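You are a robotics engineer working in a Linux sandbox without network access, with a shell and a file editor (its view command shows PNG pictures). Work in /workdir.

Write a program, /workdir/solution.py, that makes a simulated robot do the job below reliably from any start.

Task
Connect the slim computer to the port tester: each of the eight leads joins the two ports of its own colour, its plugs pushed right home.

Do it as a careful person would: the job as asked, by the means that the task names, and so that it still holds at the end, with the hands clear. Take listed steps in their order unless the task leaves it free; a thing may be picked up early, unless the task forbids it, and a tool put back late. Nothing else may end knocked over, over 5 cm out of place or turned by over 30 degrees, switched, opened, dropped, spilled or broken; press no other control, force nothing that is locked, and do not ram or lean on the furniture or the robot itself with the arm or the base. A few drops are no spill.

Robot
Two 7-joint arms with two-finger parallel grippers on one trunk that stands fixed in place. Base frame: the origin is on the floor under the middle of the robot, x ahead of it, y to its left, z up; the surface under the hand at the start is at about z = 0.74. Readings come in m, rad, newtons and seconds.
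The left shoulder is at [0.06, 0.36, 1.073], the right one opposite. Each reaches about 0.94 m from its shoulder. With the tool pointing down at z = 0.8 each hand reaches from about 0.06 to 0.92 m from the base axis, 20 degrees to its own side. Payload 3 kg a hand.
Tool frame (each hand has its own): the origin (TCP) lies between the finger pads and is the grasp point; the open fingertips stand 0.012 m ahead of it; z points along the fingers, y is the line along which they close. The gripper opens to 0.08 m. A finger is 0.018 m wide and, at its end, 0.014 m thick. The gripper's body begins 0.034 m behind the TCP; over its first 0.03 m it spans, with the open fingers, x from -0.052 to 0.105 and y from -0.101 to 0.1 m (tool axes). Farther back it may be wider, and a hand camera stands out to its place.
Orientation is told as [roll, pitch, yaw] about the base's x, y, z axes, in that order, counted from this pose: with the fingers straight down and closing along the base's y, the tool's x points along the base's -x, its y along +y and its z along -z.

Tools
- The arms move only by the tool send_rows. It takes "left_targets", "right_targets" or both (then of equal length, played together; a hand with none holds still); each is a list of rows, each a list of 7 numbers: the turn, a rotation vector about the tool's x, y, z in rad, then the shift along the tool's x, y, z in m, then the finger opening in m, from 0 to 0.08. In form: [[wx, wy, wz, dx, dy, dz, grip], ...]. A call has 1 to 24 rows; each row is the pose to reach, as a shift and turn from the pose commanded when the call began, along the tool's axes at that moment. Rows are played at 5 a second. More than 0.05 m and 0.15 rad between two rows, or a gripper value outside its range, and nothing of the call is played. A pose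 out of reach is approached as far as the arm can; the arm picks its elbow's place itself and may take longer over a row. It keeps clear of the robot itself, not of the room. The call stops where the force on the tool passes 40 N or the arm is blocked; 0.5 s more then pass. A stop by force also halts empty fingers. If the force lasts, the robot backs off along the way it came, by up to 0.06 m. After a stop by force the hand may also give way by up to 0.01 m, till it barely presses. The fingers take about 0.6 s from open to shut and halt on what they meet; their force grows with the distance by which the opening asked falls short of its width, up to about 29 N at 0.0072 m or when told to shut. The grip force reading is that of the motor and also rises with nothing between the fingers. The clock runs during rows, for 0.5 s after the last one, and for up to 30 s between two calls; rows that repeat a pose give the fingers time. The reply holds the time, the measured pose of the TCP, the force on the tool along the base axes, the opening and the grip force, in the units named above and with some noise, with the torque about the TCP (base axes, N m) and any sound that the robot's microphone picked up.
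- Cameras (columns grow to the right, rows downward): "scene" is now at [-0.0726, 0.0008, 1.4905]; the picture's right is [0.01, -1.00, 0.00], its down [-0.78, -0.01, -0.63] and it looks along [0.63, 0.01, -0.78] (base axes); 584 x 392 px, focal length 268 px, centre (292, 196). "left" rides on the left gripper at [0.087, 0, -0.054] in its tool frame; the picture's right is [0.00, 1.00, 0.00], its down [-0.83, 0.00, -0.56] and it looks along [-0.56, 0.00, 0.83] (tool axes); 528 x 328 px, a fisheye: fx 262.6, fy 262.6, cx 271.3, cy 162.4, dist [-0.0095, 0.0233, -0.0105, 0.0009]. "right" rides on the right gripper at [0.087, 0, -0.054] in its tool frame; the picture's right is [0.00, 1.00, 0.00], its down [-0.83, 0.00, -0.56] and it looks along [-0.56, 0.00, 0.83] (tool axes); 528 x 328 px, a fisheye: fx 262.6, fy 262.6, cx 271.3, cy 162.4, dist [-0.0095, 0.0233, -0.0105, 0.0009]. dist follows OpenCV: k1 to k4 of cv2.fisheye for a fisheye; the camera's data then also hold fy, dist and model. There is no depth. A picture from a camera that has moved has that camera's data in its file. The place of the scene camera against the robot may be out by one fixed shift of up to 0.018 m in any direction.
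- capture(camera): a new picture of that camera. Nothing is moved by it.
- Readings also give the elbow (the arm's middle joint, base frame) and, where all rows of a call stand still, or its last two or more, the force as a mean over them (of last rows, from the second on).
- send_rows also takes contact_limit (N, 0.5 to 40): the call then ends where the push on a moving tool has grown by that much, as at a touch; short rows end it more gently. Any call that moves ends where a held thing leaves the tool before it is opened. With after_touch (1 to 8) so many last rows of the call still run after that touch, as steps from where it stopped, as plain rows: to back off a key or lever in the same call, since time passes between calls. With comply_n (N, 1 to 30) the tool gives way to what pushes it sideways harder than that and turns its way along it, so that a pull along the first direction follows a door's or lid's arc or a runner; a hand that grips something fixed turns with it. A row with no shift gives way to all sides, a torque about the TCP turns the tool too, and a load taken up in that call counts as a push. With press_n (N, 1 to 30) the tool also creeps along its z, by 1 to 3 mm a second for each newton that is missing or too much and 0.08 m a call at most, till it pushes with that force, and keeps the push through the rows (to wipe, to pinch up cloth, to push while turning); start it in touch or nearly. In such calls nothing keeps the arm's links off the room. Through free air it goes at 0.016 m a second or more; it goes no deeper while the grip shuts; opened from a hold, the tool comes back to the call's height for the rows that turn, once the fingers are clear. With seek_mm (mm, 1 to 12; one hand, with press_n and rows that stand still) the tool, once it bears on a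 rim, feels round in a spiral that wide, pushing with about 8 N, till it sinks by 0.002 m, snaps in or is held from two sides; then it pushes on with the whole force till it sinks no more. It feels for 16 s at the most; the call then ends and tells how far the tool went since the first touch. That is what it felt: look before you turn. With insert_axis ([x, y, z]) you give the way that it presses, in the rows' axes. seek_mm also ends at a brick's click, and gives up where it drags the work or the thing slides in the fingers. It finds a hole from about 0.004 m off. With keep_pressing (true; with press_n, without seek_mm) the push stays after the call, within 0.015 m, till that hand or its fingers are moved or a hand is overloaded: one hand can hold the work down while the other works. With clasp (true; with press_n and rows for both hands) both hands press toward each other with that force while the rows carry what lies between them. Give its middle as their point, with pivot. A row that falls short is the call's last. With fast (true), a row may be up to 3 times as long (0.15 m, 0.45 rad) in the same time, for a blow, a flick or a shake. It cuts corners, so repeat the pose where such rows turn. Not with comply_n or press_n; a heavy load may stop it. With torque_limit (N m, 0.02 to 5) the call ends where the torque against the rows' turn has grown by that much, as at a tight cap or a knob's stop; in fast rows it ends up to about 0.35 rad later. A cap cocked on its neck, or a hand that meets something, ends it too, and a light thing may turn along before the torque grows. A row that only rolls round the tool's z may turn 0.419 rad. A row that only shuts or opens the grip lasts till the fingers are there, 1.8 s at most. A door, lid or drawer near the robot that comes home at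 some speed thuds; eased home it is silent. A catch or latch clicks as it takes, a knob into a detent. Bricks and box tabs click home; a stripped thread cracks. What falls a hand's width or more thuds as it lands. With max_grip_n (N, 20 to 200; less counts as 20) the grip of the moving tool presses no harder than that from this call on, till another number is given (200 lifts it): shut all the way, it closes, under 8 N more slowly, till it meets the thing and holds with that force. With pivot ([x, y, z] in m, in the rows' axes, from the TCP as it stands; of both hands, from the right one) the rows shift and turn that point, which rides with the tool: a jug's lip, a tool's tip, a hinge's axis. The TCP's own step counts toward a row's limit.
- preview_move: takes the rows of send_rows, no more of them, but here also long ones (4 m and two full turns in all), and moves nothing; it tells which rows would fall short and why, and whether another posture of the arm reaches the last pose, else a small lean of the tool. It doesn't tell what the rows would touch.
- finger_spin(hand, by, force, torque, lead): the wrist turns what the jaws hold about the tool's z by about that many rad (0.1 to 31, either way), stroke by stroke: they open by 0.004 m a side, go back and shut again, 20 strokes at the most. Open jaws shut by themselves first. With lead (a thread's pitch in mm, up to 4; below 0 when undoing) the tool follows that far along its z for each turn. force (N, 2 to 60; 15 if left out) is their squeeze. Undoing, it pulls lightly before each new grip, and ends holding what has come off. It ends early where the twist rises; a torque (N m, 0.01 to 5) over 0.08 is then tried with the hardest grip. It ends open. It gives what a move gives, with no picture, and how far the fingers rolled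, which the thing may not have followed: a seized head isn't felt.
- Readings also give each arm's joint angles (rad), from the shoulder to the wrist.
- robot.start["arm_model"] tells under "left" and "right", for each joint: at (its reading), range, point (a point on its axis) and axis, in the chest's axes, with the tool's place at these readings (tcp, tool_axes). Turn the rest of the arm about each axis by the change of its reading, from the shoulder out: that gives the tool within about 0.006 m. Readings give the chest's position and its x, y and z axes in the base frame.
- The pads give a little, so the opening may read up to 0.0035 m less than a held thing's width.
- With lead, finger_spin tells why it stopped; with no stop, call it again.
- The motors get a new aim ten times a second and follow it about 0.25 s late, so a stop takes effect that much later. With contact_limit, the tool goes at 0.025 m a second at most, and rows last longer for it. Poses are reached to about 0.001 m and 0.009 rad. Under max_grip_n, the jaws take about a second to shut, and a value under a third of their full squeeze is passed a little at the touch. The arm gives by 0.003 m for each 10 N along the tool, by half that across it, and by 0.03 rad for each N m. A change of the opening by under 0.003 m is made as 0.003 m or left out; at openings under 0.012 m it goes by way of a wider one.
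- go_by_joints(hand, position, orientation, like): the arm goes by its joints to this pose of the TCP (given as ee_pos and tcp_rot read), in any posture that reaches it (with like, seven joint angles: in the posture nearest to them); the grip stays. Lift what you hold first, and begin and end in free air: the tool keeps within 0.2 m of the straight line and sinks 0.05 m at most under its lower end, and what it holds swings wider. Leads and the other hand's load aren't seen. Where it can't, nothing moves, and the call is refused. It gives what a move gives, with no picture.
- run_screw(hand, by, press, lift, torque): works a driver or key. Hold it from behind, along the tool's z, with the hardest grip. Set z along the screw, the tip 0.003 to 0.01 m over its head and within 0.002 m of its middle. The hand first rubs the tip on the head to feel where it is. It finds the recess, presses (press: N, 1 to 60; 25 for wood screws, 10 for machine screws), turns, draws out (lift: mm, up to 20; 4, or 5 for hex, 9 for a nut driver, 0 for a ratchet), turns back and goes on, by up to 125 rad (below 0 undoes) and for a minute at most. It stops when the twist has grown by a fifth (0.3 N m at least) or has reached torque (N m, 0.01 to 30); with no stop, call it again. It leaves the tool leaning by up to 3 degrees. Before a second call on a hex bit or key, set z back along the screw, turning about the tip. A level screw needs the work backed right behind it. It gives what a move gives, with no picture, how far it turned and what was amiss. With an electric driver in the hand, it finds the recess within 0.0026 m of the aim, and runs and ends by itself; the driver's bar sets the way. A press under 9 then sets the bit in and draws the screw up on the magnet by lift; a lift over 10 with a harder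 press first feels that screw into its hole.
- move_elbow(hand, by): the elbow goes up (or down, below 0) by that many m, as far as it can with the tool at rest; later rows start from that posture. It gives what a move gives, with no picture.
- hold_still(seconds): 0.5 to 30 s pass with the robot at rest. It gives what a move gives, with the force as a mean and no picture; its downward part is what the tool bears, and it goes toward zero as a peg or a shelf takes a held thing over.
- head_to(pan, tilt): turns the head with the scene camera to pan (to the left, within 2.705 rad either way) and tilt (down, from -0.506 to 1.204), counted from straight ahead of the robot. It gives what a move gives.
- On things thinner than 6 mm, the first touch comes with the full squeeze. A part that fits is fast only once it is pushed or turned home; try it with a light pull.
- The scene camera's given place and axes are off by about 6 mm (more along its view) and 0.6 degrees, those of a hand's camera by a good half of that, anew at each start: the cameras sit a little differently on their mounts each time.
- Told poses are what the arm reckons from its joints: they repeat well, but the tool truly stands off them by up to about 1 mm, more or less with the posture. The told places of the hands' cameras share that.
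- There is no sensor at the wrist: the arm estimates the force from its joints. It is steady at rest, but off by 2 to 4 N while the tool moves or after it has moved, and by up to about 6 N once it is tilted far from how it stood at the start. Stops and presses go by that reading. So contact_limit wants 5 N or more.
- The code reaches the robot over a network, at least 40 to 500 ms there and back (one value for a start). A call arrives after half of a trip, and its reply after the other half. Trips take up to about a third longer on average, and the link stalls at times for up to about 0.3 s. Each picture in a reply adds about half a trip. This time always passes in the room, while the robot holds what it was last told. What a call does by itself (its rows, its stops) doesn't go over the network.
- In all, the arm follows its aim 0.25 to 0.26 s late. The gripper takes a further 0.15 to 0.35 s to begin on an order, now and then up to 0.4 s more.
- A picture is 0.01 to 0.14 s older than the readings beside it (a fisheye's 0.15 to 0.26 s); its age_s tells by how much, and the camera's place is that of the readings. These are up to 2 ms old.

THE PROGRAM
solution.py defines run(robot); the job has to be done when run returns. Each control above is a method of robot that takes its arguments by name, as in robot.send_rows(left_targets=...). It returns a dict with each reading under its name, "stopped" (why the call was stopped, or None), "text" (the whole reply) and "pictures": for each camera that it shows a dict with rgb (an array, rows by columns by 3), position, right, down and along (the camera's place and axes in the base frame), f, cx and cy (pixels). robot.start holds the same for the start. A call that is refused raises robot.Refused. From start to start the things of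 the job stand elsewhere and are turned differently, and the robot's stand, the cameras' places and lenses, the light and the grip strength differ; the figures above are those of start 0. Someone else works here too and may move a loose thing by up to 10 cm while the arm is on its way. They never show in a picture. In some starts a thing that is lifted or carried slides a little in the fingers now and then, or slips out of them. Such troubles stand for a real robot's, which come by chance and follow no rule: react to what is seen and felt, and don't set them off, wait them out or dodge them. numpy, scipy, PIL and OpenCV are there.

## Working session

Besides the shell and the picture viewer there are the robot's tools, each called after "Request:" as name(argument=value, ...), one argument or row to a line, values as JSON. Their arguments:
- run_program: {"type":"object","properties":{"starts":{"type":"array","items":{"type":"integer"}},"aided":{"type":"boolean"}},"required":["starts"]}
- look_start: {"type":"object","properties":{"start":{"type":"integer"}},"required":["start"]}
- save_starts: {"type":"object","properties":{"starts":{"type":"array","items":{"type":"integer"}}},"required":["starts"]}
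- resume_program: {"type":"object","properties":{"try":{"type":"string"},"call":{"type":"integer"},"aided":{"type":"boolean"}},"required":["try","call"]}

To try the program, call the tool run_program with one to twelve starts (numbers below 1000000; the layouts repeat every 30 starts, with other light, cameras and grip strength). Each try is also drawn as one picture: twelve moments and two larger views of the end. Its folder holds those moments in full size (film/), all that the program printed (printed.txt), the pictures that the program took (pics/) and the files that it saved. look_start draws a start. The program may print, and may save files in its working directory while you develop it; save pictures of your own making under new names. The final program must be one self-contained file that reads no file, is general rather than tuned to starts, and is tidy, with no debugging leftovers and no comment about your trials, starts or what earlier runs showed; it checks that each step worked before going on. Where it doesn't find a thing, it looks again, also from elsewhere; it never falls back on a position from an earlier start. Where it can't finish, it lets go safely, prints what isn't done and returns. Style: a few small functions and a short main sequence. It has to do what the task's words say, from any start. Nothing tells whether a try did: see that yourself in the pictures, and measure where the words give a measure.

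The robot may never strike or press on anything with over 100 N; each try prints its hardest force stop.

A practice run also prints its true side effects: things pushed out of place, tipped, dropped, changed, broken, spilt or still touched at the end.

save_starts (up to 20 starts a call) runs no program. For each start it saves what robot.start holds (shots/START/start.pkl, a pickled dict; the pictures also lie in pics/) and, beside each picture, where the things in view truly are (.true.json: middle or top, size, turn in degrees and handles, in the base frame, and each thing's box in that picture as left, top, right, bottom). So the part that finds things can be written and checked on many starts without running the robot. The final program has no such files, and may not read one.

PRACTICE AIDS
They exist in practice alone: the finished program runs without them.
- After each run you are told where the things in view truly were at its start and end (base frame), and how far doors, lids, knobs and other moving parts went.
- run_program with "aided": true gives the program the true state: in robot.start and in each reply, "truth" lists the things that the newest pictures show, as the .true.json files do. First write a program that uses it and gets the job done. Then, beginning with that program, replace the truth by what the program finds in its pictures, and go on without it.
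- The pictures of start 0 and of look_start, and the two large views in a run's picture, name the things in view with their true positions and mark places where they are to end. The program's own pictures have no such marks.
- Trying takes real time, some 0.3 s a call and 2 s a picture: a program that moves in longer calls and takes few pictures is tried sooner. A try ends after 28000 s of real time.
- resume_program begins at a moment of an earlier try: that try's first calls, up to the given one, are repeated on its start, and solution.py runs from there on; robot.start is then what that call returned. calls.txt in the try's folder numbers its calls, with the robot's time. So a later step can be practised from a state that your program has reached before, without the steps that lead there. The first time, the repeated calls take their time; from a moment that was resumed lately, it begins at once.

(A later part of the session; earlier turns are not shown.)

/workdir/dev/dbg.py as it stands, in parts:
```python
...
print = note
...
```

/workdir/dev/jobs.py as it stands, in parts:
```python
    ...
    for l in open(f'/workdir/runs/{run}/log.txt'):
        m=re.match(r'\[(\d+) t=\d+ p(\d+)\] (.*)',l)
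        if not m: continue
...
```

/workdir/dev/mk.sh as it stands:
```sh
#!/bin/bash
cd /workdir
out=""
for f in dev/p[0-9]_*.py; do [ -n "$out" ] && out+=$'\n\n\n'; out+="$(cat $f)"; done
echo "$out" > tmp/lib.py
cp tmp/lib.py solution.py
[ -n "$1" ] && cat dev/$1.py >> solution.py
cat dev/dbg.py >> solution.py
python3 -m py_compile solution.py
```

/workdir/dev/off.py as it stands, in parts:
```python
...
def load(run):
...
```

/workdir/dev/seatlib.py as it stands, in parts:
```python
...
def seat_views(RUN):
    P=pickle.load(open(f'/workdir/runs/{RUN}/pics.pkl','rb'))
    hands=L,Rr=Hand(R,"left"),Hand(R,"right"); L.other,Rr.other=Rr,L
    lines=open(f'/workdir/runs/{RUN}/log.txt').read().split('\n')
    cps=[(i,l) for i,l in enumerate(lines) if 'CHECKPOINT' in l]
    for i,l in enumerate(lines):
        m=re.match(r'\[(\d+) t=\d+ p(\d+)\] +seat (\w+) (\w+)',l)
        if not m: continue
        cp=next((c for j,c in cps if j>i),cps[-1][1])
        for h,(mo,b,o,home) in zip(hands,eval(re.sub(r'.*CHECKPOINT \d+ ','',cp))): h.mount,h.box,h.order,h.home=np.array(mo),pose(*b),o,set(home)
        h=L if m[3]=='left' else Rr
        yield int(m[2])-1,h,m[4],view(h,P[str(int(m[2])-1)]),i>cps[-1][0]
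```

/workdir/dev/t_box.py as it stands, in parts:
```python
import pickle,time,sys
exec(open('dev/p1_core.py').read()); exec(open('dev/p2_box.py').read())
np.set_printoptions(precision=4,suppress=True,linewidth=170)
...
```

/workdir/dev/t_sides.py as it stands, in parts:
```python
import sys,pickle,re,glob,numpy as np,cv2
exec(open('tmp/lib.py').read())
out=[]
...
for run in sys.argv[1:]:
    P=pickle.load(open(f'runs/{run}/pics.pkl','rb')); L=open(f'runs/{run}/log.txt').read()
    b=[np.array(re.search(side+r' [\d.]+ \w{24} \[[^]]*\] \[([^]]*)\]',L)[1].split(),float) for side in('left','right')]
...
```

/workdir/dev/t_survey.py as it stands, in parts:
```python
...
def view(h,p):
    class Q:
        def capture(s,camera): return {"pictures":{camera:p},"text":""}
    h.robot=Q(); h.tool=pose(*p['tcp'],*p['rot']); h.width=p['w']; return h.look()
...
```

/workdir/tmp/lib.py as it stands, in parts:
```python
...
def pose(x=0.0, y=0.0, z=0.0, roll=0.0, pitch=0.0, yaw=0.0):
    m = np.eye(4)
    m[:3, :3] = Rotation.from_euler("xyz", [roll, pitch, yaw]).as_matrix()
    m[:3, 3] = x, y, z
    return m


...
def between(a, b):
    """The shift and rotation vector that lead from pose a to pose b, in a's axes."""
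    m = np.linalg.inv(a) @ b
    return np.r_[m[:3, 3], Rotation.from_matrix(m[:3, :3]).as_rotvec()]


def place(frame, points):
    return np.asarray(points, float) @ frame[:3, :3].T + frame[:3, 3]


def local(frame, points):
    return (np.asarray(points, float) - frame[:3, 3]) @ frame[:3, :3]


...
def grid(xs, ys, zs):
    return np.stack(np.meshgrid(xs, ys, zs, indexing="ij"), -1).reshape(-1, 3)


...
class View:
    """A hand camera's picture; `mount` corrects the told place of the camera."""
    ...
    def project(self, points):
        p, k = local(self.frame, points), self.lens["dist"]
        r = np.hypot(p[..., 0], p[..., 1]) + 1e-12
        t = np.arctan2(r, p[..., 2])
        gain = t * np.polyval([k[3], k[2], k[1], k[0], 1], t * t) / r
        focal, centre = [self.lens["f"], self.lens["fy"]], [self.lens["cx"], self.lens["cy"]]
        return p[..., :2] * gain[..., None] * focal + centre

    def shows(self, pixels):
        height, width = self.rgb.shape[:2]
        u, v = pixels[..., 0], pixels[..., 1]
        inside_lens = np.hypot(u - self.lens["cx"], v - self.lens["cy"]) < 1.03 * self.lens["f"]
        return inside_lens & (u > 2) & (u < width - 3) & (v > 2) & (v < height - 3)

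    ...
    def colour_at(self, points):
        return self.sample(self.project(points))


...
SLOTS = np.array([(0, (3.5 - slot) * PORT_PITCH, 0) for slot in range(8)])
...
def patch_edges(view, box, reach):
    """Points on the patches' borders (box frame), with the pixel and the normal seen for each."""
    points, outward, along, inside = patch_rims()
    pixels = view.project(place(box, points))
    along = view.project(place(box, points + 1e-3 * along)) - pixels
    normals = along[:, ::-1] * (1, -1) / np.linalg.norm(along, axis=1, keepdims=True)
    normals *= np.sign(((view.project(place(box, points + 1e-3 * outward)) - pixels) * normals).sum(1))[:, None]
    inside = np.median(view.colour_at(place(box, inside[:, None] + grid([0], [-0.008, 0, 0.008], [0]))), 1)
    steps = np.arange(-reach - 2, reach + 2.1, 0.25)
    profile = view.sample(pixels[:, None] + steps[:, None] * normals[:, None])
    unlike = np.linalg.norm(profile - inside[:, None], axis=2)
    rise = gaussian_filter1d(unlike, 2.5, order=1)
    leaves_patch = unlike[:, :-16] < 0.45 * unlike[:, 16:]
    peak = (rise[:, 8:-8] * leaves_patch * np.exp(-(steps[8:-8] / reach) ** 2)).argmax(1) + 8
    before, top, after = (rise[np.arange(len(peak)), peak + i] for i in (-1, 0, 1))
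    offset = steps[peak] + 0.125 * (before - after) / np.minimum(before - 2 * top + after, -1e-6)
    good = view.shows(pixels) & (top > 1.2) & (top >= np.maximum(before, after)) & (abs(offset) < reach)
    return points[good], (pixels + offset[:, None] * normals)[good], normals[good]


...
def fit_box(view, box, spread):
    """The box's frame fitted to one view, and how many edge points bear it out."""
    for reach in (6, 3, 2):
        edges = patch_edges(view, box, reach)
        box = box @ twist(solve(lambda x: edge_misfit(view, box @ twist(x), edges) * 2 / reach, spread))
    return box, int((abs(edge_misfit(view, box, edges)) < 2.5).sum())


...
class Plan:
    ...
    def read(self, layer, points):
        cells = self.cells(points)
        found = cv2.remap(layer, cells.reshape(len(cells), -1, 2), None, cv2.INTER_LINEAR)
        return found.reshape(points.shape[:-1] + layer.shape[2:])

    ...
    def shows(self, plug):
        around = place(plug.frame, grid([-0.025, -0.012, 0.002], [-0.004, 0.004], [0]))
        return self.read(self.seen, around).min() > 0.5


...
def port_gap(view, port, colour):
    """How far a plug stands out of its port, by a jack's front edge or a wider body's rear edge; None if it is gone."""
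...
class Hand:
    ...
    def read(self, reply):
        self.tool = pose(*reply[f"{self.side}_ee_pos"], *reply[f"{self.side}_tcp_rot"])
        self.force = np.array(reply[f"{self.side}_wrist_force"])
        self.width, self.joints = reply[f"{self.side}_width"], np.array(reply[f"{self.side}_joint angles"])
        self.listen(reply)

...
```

View /workdir/tmp/a.png

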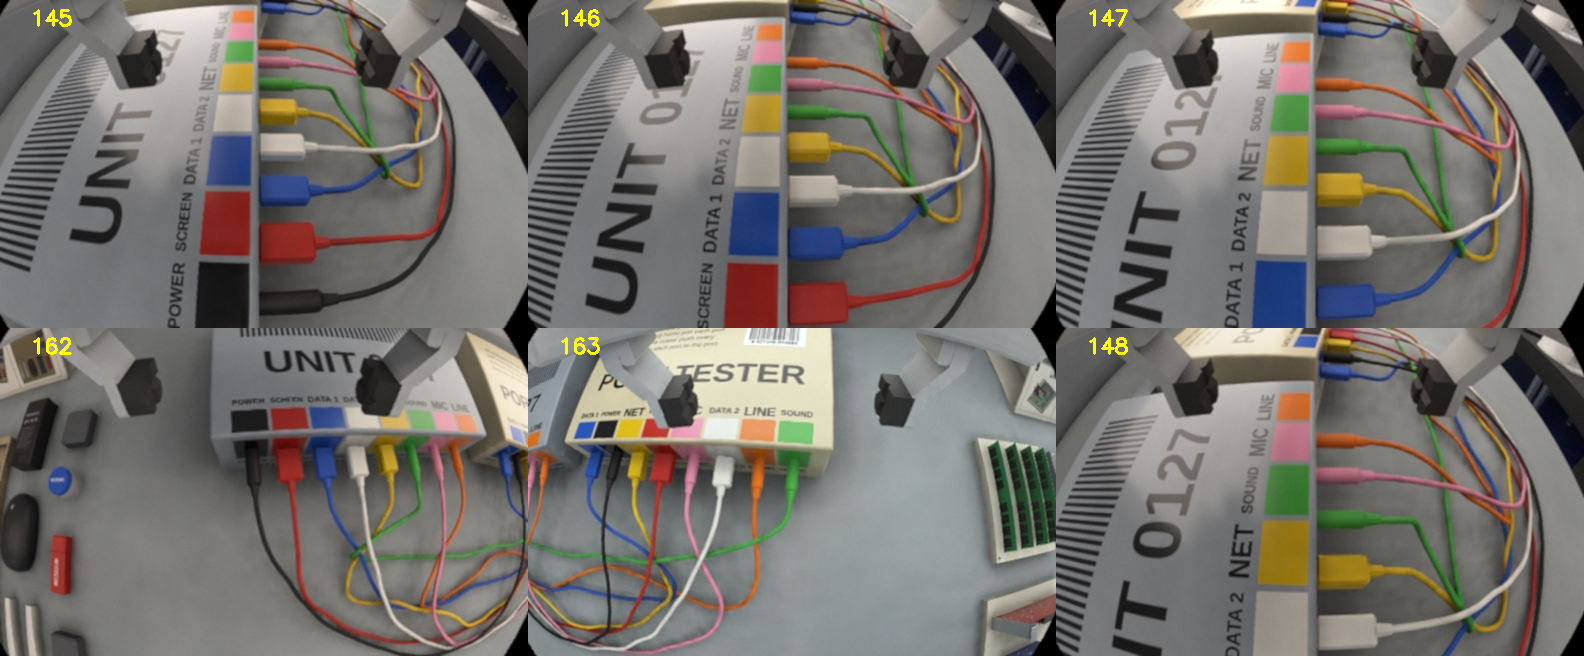

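```bash
cd /workdir && cat > dev/t_z.py <<'E'
import sys,pickle,re,numpy as np,cv2
def note(*a): pass
exec(open('tmp/lib.py').read())
run=sys.argv[1]; P=pickle.load(open(f'runs/{run}/pics.pkl','rb')); L=open(f'runs/{run}/log.txt').read().split('\n')
out=[]
for k in sys.argv[2:]:
    i=next(i for i,l in enumerate(L) if f' p{int(k)+1}]' in l and 'seat' in l); side,col=L[i].split()[4:6]
    st=eval([l for l in L[:i] if 'CHECKPOINT' in l][-1].split(' ',5)[5])[side=='right']
    v=View(P[k],np.array(st[0])); b0=pose(*st[1]); box,sup=fit_box(v,b0,[3e-3,1e-3,1e-3,1e-3,1e-3,0.02]); port=box@pose(*SLOTS[st[2].index(col)])
    print(k,col,sup,np.round(between(b0,box)*1000,1),port_gap(v,port,col),np.round(local(port,v.frame[:3,3])*1000,1))
    xs,ys=np.arange(-0.04,0.03,0.0002),np.arange(-0.022,0.022,0.0002)
    im=np.uint8(v.colour_at(place(port,grid(xs,ys,[0.003]))).clip(0,255)).reshape(len(xs),-1,3).copy()
    im[200,::4]=(255,255,0); cv2.putText(im,k,(5,15),0,.5,(0,255,255),1); out.append(im[::-1])
cv2.imwrite('tmp/a.png',np.hstack(out)[...,::-1])
E
python3 dev/t_z.py 042_start12 149 150 151 170 171 189 190 191
```

```text
149 green 26 [-0.4  0.6 -0.5  0.6  0.8 -2.4] 0.00040000000000000105 [  1.   36.2 127.6]Traceback (most recent call last):
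  File "/workdir/dev/t_z.py", line 12, in <module>
    im=np.uint8(v.colour_at(place(port,grid(xs,ys,[0.003]))).clip(0,255)).reshape(len(xs),-1,3).copy()
                ~~~~~~~~~~~^^^^^^^^^^^^^^^^^^^^^^^^^^^^^^^^^
  File "<string>", line 147, in colour_at
  File "<string>", line 144, in sample
cv2.error: OpenCV(4.12.0) /io/opencv/modules/imgproc/src/imgwarp.cpp:1713: error: (-215:Assertion failed) dst.cols < SHRT_MAX && dst.rows < SHRT_MAX && src.cols < SHRT_MAX && src.rows < SHRT_MAX in function 'remap'
```

View /workdir/tmp/a.png

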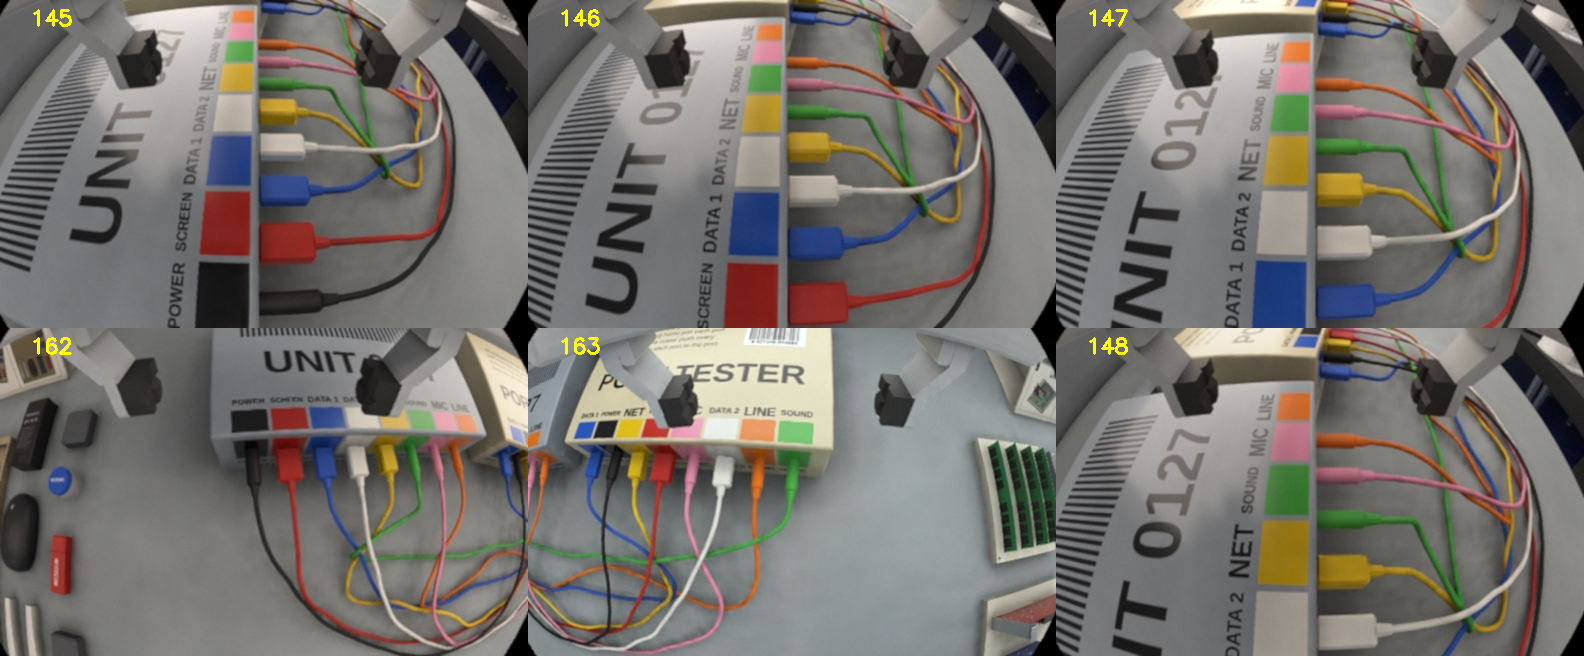

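```bash
cd /workdir && sed -i 's/place(port,grid(xs,ys,\[0.003\]))).clip(0,255)).reshape(len(xs),-1,3)/place(port,grid(xs,ys,[0.003]).reshape(len(xs),-1,3))).clip(0,255))/' dev/t_z.py && rm tmp/a.png && python3 dev/t_z.py 042_start12 149 150 151 170 171 189 190 191
```

```text
149 green 26 [-0.4  0.6 -0.5  0.6  0.8 -2.4] 0.00040000000000000105 [  1.   36.2 127.6]
150 pink 25 [-0.6  0.3 -0.2  0.5  0.2 -1.1] 0.00020000000000000096 [  1.3  36.4 127.6]
151 orange 15 [  1.3   0.1  -1.3   0.1  -1.  -11.9] 0.0016000000000000016 [  0.3  36.6 128. ]
170 pink 30 [ 0.2  0.  -0.6 -0.1  0.1  3.6] 0.00040000000000000105 [  1.3  36.5 127.1]
171 orange 22 [-0.5 -0.8 -0.9  0.4 -0.7  8. ] 0.0006000000000000011 [  1.2  36.8 127.3]
189 green 29 [ 0.9 -0.8 -0.6  0.5 -0.9 11.2] 0.00040000000000000105 [  1.2  36.2 127.7]
190 pink 21 [ 0.7 -0.9 -0.7  0.4 -0.3 12.5] 0.00020000000000000096 [  1.5  35.9 128. ]
191 orange 17 [-0.  -1.4 -1.7  0.3 -0.5 17.5] 0.0006000000000000011 [  1.7  37.5 128.2]
```

View /workdir/tmp/a.png

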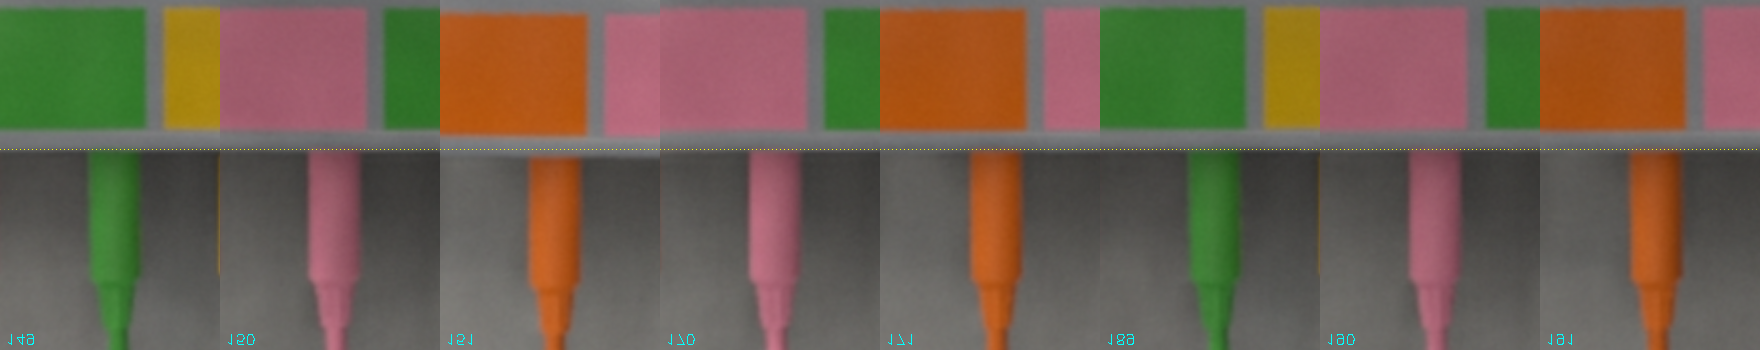

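```bash
cd /workdir && cat > dev/t_seat2.py <<'E'
import sys,pickle,re,numpy as np,cv2
def note(*a): pass
exec(open('tmp/lib.py').read())
for run in sys.argv[1:]:
    P=pickle.load(open(f'runs/{run}/pics.pkl','rb')); L=open(f'runs/{run}/log.txt').read().split('\n'); G=[];S=[]
    for i,l in enumerate(L):
        if '   seat' not in l: continue
        k=str(int(re.search(r' p(\d+)\]',l)[1])-1); side,col=l.split()[4:6]
        st=eval([l for l in L[:i] if 'CHECKPOINT' in l][-1].split(' ',5)[5])[side=='right']
        v=View(P[k],np.array(st[0])); box,sup=fit_box(v,pose(*st[1]),[3e-3,1e-3,1e-3,1e-3,1e-3,0.02])
        g=port_gap(v,box@pose(*SLOTS[st[2].index(col)]),col); G.append(9.9 if g is None else g*1000); S.append(sup)
    print(run[-3:],min(S),int(np.median(S)),' '.join(f'{g:.1f}' for g in G[:32]))
E
R="042_start12 042_start13 042_start14 042_start15 042_start17 042_start18 042_start19 038_start150"; python3 dev/t_seat2.py $R; cat > /tmp/e3.py <<'E'
import sys; sys.path.insert(0,'/workdir/dev'); from ed import *
sub('p2_box.py',
'''    pixels = view.project(place(box, points))
    along = view''','''    rays, pixels = local(box, view.frame[:3, 3]) - points, view.project(place(box, points))
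    facing = abs((rays * np.cross(outward, along)).sum(1)) > 0.15 * np.linalg.norm(rays, axis=1)
    along = view''',
'''good = view.shows(pixels) & (top > 1.2)''','''good = facing & view.shows(pixels) & (top > 1.2)''')
E
python3 /tmp/e3.py; dev/mk.sh e7; echo; python3 dev/t_seat2.py $R
```

```text
t12 15 59 -0.4 0.0 0.2 -0.4 0.0 0.4 0.2 1.6 0.6 0.0 0.8 1.0 0.4 -0.6 0.0 0.6 -0.2 0.0 0.0 0.0 0.0 0.4 0.4 0.6 0.6 -0.2 0.8 0.6 0.0 -0.4 0.0 0.2
t13 21 63 -0.4 0.0 -0.2 -0.4 -0.2 0.4 0.2 0.6 0.4 -0.2 0.2 0.6 0.6 -0.4 0.2 0.8
t14 24 67 -0.4 0.2 -0.2 -0.2 -0.4 0.0 -0.4 0.0 1.0 -0.2 0.4 0.6 0.0 -1.0 -0.2 0.4
t15 23 61 -0.4 0.2 -0.2 0.0 0.0 -0.4 -0.8 0.4 -0.4 0.0 1.2 0.6 -0.4 0.6 -0.4 0.2 -0.2 -0.2 0.0 -0.2 -0.6 0.4 -0.2 0.2 0.4 0.6 -1.0 0.4
t17 28 56 -0.2 -0.2 0.2 -0.4 -0.2 0.0 -0.2 0.0 0.0 -0.2 -0.2 1.0 0.6 -0.8 0.2 0.6
t18 22 65 -0.2 0.4 0.0 -0.2 0.0 0.0 -0.2 -0.2 0.2 -0.2 0.2 0.6 0.0 0.2 -0.2 0.4
t19 21 75 -0.6 0.2 0.2 0.0 -0.2 0.0 -0.6 -0.6 0.0 -0.2 0.0 1.2 0.0 -0.8 0.0 0.4 -0.6 0.0 0.2 -0.2 0.0 -0.2 -0.6 -0.4 0.0 0.0 0.0 0.2 0.0 -1.0 -0.2 0.4
150 9 65 -0.2 0.4 0.0 -0.2 0.4 0.0 -0.4 0.6 -0.6 -0.6 -0.4 -1.2 0.0 0.0 -0.6 0.4 2.0 0.2 0.2 0.2 0.0 -0.6 -1.0 -0.4 0.2 -0.4 0.4 0.8 0.6 -0.8 -0.2 0.6

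t12 3 58 -0.2 0.2 0.2 0.0 0.2 0.6 0.4 0.6 0.6 0.0 0.8 1.0 0.6 -0.2 0.2 0.6 0.0 0.0 0.0 0.2 0.0 0.4 0.4 0.4 0.6 -0.2 0.8 0.8 0.2 -0.2 0.2 0.4
t13 17 61 -0.4 0.0 0.0 0.0 0.0 0.4 0.2 0.6 0.4 0.0 0.2 0.8 0.6 -0.4 0.2 1.0
t14 23 56 -0.4 0.2 -0.2 -0.2 -0.2 0.0 -0.4 0.0 1.0 0.0 0.4 0.8 0.2 -0.8 0.0 0.4
t15 23 50 -0.4 0.2 0.2 0.2 0.2 -0.2 -0.6 0.2 -0.2 0.2 1.4 0.6 -0.2 0.8 -0.4 0.2 0.0 0.0 0.2 -0.2 -0.4 0.2 0.0 0.4 0.4 0.6 -0.8 0.6
t17 25 52 0.0 0.0 0.2 -0.2 -0.2 0.0 -0.2 0.2 0.0 -0.2 -0.2 1.0 0.6 -0.8 0.2 0.6
t18 19 54 -0.2 0.4 0.0 0.0 0.2 0.2 -0.2 0.0 0.2 -0.2 0.2 0.8 0.2 0.4 -0.2 0.4
t19 20 61 -0.4 0.2 0.4 0.2 0.2 0.0 -0.4 -0.4 0.0 0.0 0.0 1.2 0.0 -0.8 0.2 0.4 -0.2 0.2 0.2 0.0 0.2 -0.2 -0.4 -0.2 0.0 0.0 0.2 0.4 0.2 -0.8 -0.2 0.4
150 14 57 -0.4 -1.0 0.0 0.2 0.4 0.4 -0.2 0.6 -0.6 -0.6 0.0 -1.0 0.2 0.2 -0.8 0.4 1.8 0.4 0.2 0.4 0.2 -0.6 -1.0 -0.4 0.2 -0.4 0.4 0.8 0.6 -0.8 -0.2 0.4
```

```bash
cd /workdir; wc -l dev/p[0-9]_*.py; cat dev/p1_core.py dev/p2_box.py
```

```text
  179 dev/p1_core.py
  114 dev/p2_box.py
  222 dev/p3_plug.py
  217 dev/p4_hand.py
  108 dev/p5_look.py
  117 dev/p6_ways.py
  277 dev/p7_handle.py
  157 dev/p8_main.py
 1391 total
"""Join a computer and a port tester with eight colour-coded leads.

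Lengths are in metres and poses are 4 x 4 matrices in the base frame. A box's frame lies in
the middle of its row of ports, x into the box and z up. A plug's frame lies on its shoulder
(where the body meets the metal tip), x toward the tip: when it is home, it is the port's frame.
"""
from collections import Counter, namedtuple
from contextlib import suppress

import cv2
import numpy as np
from scipy.ndimage import gaussian_filter1d, percentile_filter
from scipy.optimize import linear_sum_assignment
from scipy.sparse.csgraph import dijkstra
from scipy.spatial import cKDTree
from scipy.spatial.transform import Rotation

TABLE, ROOM = 0.74, 0.44
PORT_HEIGHT, PORT_PITCH = 0.042, 0.03
BOX_WIDTH, BOX_DEPTH, TOP = 0.266, 0.16, 0.0301
PATCH_SIDE, PATCH_LOW, PATCH_HIGH, TAG_NEAR, TAG_FAR = 0.0136, -0.014, 0.023, 0.0032, 0.0223
RELIEF_WIDTH, CABLE, LEAD, SAG, TAUT = 0.006, 0.004, 0.56, 1.1e-4, 7
FINGER_THICK, FINGER_WIDE, FINGER_TIP, OPEN = 0.014, 0.018, 0.012, 0.08

Kind = namedtuple("Kind", "tint width height body tip round")
KINDS = {
    "black": Kind((0.34, 0.33, 0.33), 0.012, 0.012, 0.030, 0.010, True),
    "red": Kind((1.34, 0.42, 0.38), 0.020, 0.011, 0.028, 0.009, False),
    "blue": Kind((0.38, 0.63, 1.23), 0.016, 0.009, 0.028, 0.009, False),
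    "white": Kind((1.55, 1.49, 1.41), 0.016, 0.009, 0.028, 0.009, False),
    "yellow": Kind((1.62, 1.32, 0.31), 0.015, 0.013, 0.026, 0.014, False),
    "green": Kind((0.58, 1.16, 0.52), 0.010, 0.010, 0.026, 0.014, True),
    "pink": Kind((1.52, 0.98, 1.14), 0.010, 0.010, 0.026, 0.014, True),
    "orange": Kind((1.53, 0.80, 0.32), 0.010, 0.010, 0.026, 0.014, True),
}
COLOURS = list(KINDS)
FINGERS_DOWN = np.diag([-1.0, 1.0, -1.0, 1.0])


# ---------------------------------------------------------------- geometry

def pose(x=0.0, y=0.0, z=0.0, roll=0.0, pitch=0.0, yaw=0.0):
    m = np.eye(4)
    m[:3, :3] = Rotation.from_euler("xyz", [roll, pitch, yaw]).as_matrix()
    m[:3, 3] = x, y, z
    return m


def twist(change):
    """The pose of a shift (three numbers) and a rotation vector (three more)."""
    m = np.eye(4)
    m[:3, :3] = cv2.Rodrigues(np.array(change[3:], float))[0]
    m[:3, 3] = change[:3]
    return m


def between(a, b):
    """The shift and rotation vector that lead from pose a to pose b, in a's axes."""
    m = np.linalg.inv(a) @ b
    return np.r_[m[:3, 3], Rotation.from_matrix(m[:3, :3]).as_rotvec()]


def place(frame, points):
    return np.asarray(points, float) @ frame[:3, :3].T + frame[:3, 3]


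def local(frame, points):
    return (np.asarray(points, float) - frame[:3, 3]) @ frame[:3, :3]


def angles(frame):
    return Rotation.from_matrix(frame[:3, :3]).as_euler("xyz")


def heading(frame):
    return np.arctan2(frame[1, 0], frame[0, 0])


def level(frame):
    return pose(*frame[:3, 3], yaw=heading(frame))


def raised(frame, height):
    return pose(z=height) @ frame


def apart(a, b):
    """The distance of two frames along the table."""
    return np.linalg.norm(a[:2, 3] - b[:2, 3])


def grid(xs, ys, zs):
    return np.stack(np.meshgrid(xs, ys, zs, indexing="ij"), -1).reshape(-1, 3)


def solve(misfit, spread, start=None, rounds=4):
    """Robust least squares for parameters that are expected within +-spread of zero."""
    spread = np.asarray(spread, float)
    x = np.zeros(len(spread)) if start is None else start / spread
    for _ in range(rounds):
        r = misfit(x * spread)
        slope = np.stack([(misfit((x + e) * spread) - r) * 1e3 for e in np.eye(len(x)) * 1e-3], 1)
        weighted = slope / (1 + (r / 2) ** 2)[:, None]
        x = x - np.linalg.solve(slope.T @ weighted + np.eye(len(x)), weighted.T @ r + x)
    return x * spread


# ---------------------------------------------------------------- pictures

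class View:
    """A hand camera's picture; `mount` corrects the told place of the camera."""

    def __init__(self, picture, mount):
        self.lens = picture
        self.rgb = picture["rgb"].astype(np.float32)
        axes = np.array([picture["right"], picture["down"], picture["along"]]).T
        self.told = pose(*picture["position"])
        self.told[:3, :3] = Rotation.from_matrix(axes).as_matrix()
        self.frame = self.told @ twist(mount)
        self.hidden = np.zeros(self.rgb.shape[:2], np.uint8)

    def project(self, points):
        p, k = local(self.frame, points), self.lens["dist"]
        r = np.hypot(p[..., 0], p[..., 1]) + 1e-12
        t = np.arctan2(r, p[..., 2])
        gain = t * np.polyval([k[3], k[2], k[1], k[0], 1], t * t) / r
        focal, centre = [self.lens["f"], self.lens["fy"]], [self.lens["cx"], self.lens["cy"]]
        return p[..., :2] * gain[..., None] * focal + centre

    def shows(self, pixels):
        height, width = self.rgb.shape[:2]
        u, v = pixels[..., 0], pixels[..., 1]
        inside_lens = np.hypot(u - self.lens["cx"], v - self.lens["cy"]) < 1.03 * self.lens["f"]
        return inside_lens & (u > 2) & (u < width - 3) & (v > 2) & (v < height - 3)

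    def hide(self, frame, xs, ys, zs):
        """Mark what a cuboid covers."""
        for low, high in zip(ys[:-1], ys[1:]):
            corners = self.project(place(frame, grid(xs, [low, high], zs)))
            cv2.fillConvexPoly(self.hidden, cv2.convexHull(np.int32(np.round(corners))), 1)

    def sample(self, pixels):
        rows = pixels.reshape(len(pixels), -1, 2).astype(np.float32)
        return cv2.remap(self.rgb, rows, None, cv2.INTER_CUBIC).reshape(*pixels.shape[:-1], 3)

    def colour_at(self, points):
        return self.sample(self.project(points))


def ramp(value, zero, one):
    return np.clip((value - zero) / (one - zero), 0, 1)


def chroma(rgb):
    """Hue and saturation as the angle and length of a complex number."""
    return np.asarray(rgb, np.float32) @ np.exp(2j * np.pi / 3 * np.arange(3)).astype(np.complex64)


def likeness(rgb, grey):
    """How much each pixel looks like each lead's colour, given the table's grey."""
    seen = rgb / grey
    tints = np.array([kind.tint for kind in KINDS.values()], np.float32)
    shade = np.clip(seen.max(-1, keepdims=True) / 0.9, 0.45, 1)
    share = chroma(seen)[..., None] / chroma(tints) / shade
    like = ramp(abs(np.angle(share)), 0.27, 0.14) * ramp(abs(share), 0.15, 0.75)
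    white = np.minimum(KINDS["white"].tint[0], 255 / grey[..., 0]).clip(1.08) - 1
    dull = ramp(abs(chroma(seen)) / (seen.mean(-1) + 0.3), 0.22, 0.14)
    like[..., COLOURS.index("white")] = dull * ramp((seen[..., 0] - 1) / white, 0.25, 0.7)
    like[..., COLOURS.index("black")] = dull * ramp(seen.mean(-1), 0.62, 0.42)
    return like.astype(np.float32)


def table_grey(rgb):
    """The commonest dull colour among the given pixels."""
    rgb = rgb.reshape(-1, 3)
    dull = rgb[(np.ptp(rgb, axis=1) < 0.3 * rgb.max(1)) & (rgb.max(1) > 45)]
    return np.median(dull, 0) if len(dull) else np.full(3, 128, np.float32)


# ---------------------------------------------------------------- the two boxes

SLOTS = np.array([(0, (3.5 - slot) * PORT_PITCH, 0) for slot in range(8)])
ON_PATCH = grid([0], [-0.009, 0.009], [-0.009, 0.008, 0.018])
ON_TAG = grid([0.008, 0.018], [-0.009, 0.009], [TOP])
OFF_PATCH = np.array([(0, 0, -0.02), (0, 0, 0.027), (0.028, 0, TOP)])
LOOSE_BOX, KNOWN_BOX = [3e-3, 3e-3, 3e-3, 5e-3, 5e-3, 0.02], [3e-3, 3e-3, 1e-3, 3e-3, 1e-3, 0.02]
BOX_VIEWS = [(-0.05, 0, 0.13), (-0.03, 0, 0.06), (-0.06, -0.02, 0.07, 0, 0, 0.7), (-0.06, 0.02, 0.07, 0, 0, -0.7),
             (-0.05, 0, 0.09, 0, -0.4), (-0.06, 0, 0.09, 0.45, -0.1), (-0.06, 0, 0.09, -0.45, -0.1)]


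def spot_box(view, near, wide=False):
    """The frame of the row of eight coloured patches near a frame, and how many it matched."""
    grey = table_grey(view.rgb[20:200])
    like = np.delete(likeness(view.rgb, grey), COLOURS.index("white"), -1)
    like = cv2.GaussianBlur(like, (0, 0), 1.5)
    marks = SLOTS[:, None] + np.vstack([ON_PATCH, ON_TAG, OFF_PATCH])
    weights = np.r_[np.full(10, 1 / 10), np.full(3, -1 / 5)].astype(np.float32)
    for reach, turn, count in [(0.16, 0.28, 73)] * wide + [(0.016, 0.09, 13), (0.004, 0.02, 7)]:
        shifts = grid(np.linspace(-reach, reach, count), np.linspace(-reach, reach, count // 2 + 1), [0])
        best = (-np.inf, near)
        for yaw in np.linspace(-turn, turn, 9):
            frame = near @ pose(yaw=yaw)
            pixels = view.project(place(frame, shifts[:, None, None] + marks))
            u, v = (np.where(view.shows(pixels), pixels[..., i] + 0.5, 0).astype(int) for i in (0, 1))
            score = np.einsum("nspc,p->nsc", like[v, u], weights).max(1).sum(1)
            if score.max() > best[0]:
                best = (score.max(), frame @ pose(*shifts[score.argmax()]))
        near = best[1]
    return near, best[0]


def patch_rims():
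    """Points on the borders of the patches on a box's face and top, each with its way out, its way along and a point inside."""
    rims = []
    for corner, up, length in ((np.array([0, 0, PATCH_LOW]), np.array([0, 0, 1]), PATCH_HIGH - PATCH_LOW),
                               (np.array([TAG_NEAR, 0, TOP]), np.array([1, 0, 0]), TAG_FAR - TAG_NEAR)):
        left, inside = np.array([0, 1, 0]), corner + up * (length - 0.006)
        for side in (1, -1):
            rims += [(corner + side * PATCH_SIDE * left + at * up, side * left, up, inside) for at in np.arange(0.003, length - 0.002, 0.006)]
            rims += [(corner + (side > 0) * length * up + at * left, side * up, left, inside) for at in np.linspace(-0.01, 0.01, 5)]
    return (np.array(rims) + SLOTS[:, None, None] * [[1], [0], [0], [1]]).reshape(-1, 4, 3).transpose(1, 0, 2)


def patch_edges(view, box, reach):
    """Points on the patches' borders (box frame), with the pixel and the normal seen for each."""
    points, outward, along, inside = patch_rims()
    rays, pixels = local(box, view.frame[:3, 3]) - points, view.project(place(box, points))
    facing = abs((rays * np.cross(outward, along)).sum(1)) > 0.15 * np.linalg.norm(rays, axis=1)
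    along = view.project(place(box, points + 1e-3 * along)) - pixels
    normals = along[:, ::-1] * (1, -1) / np.linalg.norm(along, axis=1, keepdims=True)
    normals *= np.sign(((view.project(place(box, points + 1e-3 * outward)) - pixels) * normals).sum(1))[:, None]
    inside = np.median(view.colour_at(place(box, inside[:, None] + grid([0], [-0.008, 0, 0.008], [0]))), 1)
    steps = np.arange(-reach - 2, reach + 2.1, 0.25)
    profile = view.sample(pixels[:, None] + steps[:, None] * normals[:, None])
    unlike = np.linalg.norm(profile - inside[:, None], axis=2)
    rise = gaussian_filter1d(unlike, 2.5, order=1)
    leaves_patch = unlike[:, :-16] < 0.45 * unlike[:, 16:]
    peak = (rise[:, 8:-8] * leaves_patch * np.exp(-(steps[8:-8] / reach) ** 2)).argmax(1) + 8
    before, top, after = (rise[np.arange(len(peak)), peak + i] for i in (-1, 0, 1))
    offset = steps[peak] + 0.125 * (before - after) / np.minimum(before - 2 * top + after, -1e-6)
    good = facing & view.shows(pixels) & (top > 1.2) & (top >= np.maximum(before, after)) & (abs(offset) < reach)
    return points[good], (pixels + offset[:, None] * normals)[good], normals[good]


def edge_misfit(view, box, edges):
    points, pixels, normals = edges
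    return ((view.project(place(box, points)) - pixels) * normals).sum(1) / 0.25


def fit_box(view, box, spread):
    """The box's frame fitted to one view, and how many edge points bear it out."""
    for reach in (6, 3, 2):
        edges = patch_edges(view, box, reach)
        box = box @ twist(solve(lambda x: edge_misfit(view, box @ twist(x), edges) * 2 / reach, spread))
    return box, int((abs(edge_misfit(view, box, edges)) < 2.5).sum())


def calibrate(views, boxes):
    """The camera's mount and the box's frame that agree with all the views of it."""
    edges = [patch_edges(view, box, 2) for view, box in zip(views, boxes)]
    guess = pose(*boxes[0][:2, 3], TABLE + PORT_HEIGHT, yaw=heading(boxes[0]))

    def misfit(x):
        for view in views:
            view.frame = view.told @ twist(x[:6])
        return np.concatenate([edge_misfit(v, guess @ twist(x[6:]), e) for v, e in zip(views, edges)])

    x = None
    for noise in (60, 20, 6):
        x = solve(lambda x: misfit(x) / noise, [4e-3, 4e-3, 4e-3] + [7e-3] * 3 + [0.01, 0.01, 3e-3, 0.01, 0.02, 0.05], x)
    return x[:6], guess @ twist(x[6:]), np.median(abs(misfit(x))) * 0.25


def port_likeness(view, box):
    """How much the patches of each port look like each colour."""
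    rgb = view.colour_at(place(box, SLOTS[:, None] + np.vstack([ON_PATCH, ON_TAG])))
    return likeness(rgb, table_grey(view.rgb[20:200])).mean(1)


def port_colours(view, box):
    return [COLOURS[i] for i in linear_sum_assignment(-port_likeness(view, box))[1]]


def agreement(view, box, order):
    """How well each port shows its colour, from 0 to 1."""
    return port_likeness(view, box)[range(8), [COLOURS.index(colour) for colour in order]]


def locate_box(view, near, order=None, wide=False):
    """The box's frame and its support, from a rough frame. Colours and edges settle which port is which."""
    near = spot_box(view, near, wide)[0]
    fits = [fit_box(view, near @ pose(y=slots * PORT_PITCH), LOOSE_BOX) for slots in range(-2, 3)]
    return max(fits, key=lambda fit: agreement(view, fit[0], order or port_colours(view, fit[0])).sum() + fit[1] / 50)
```

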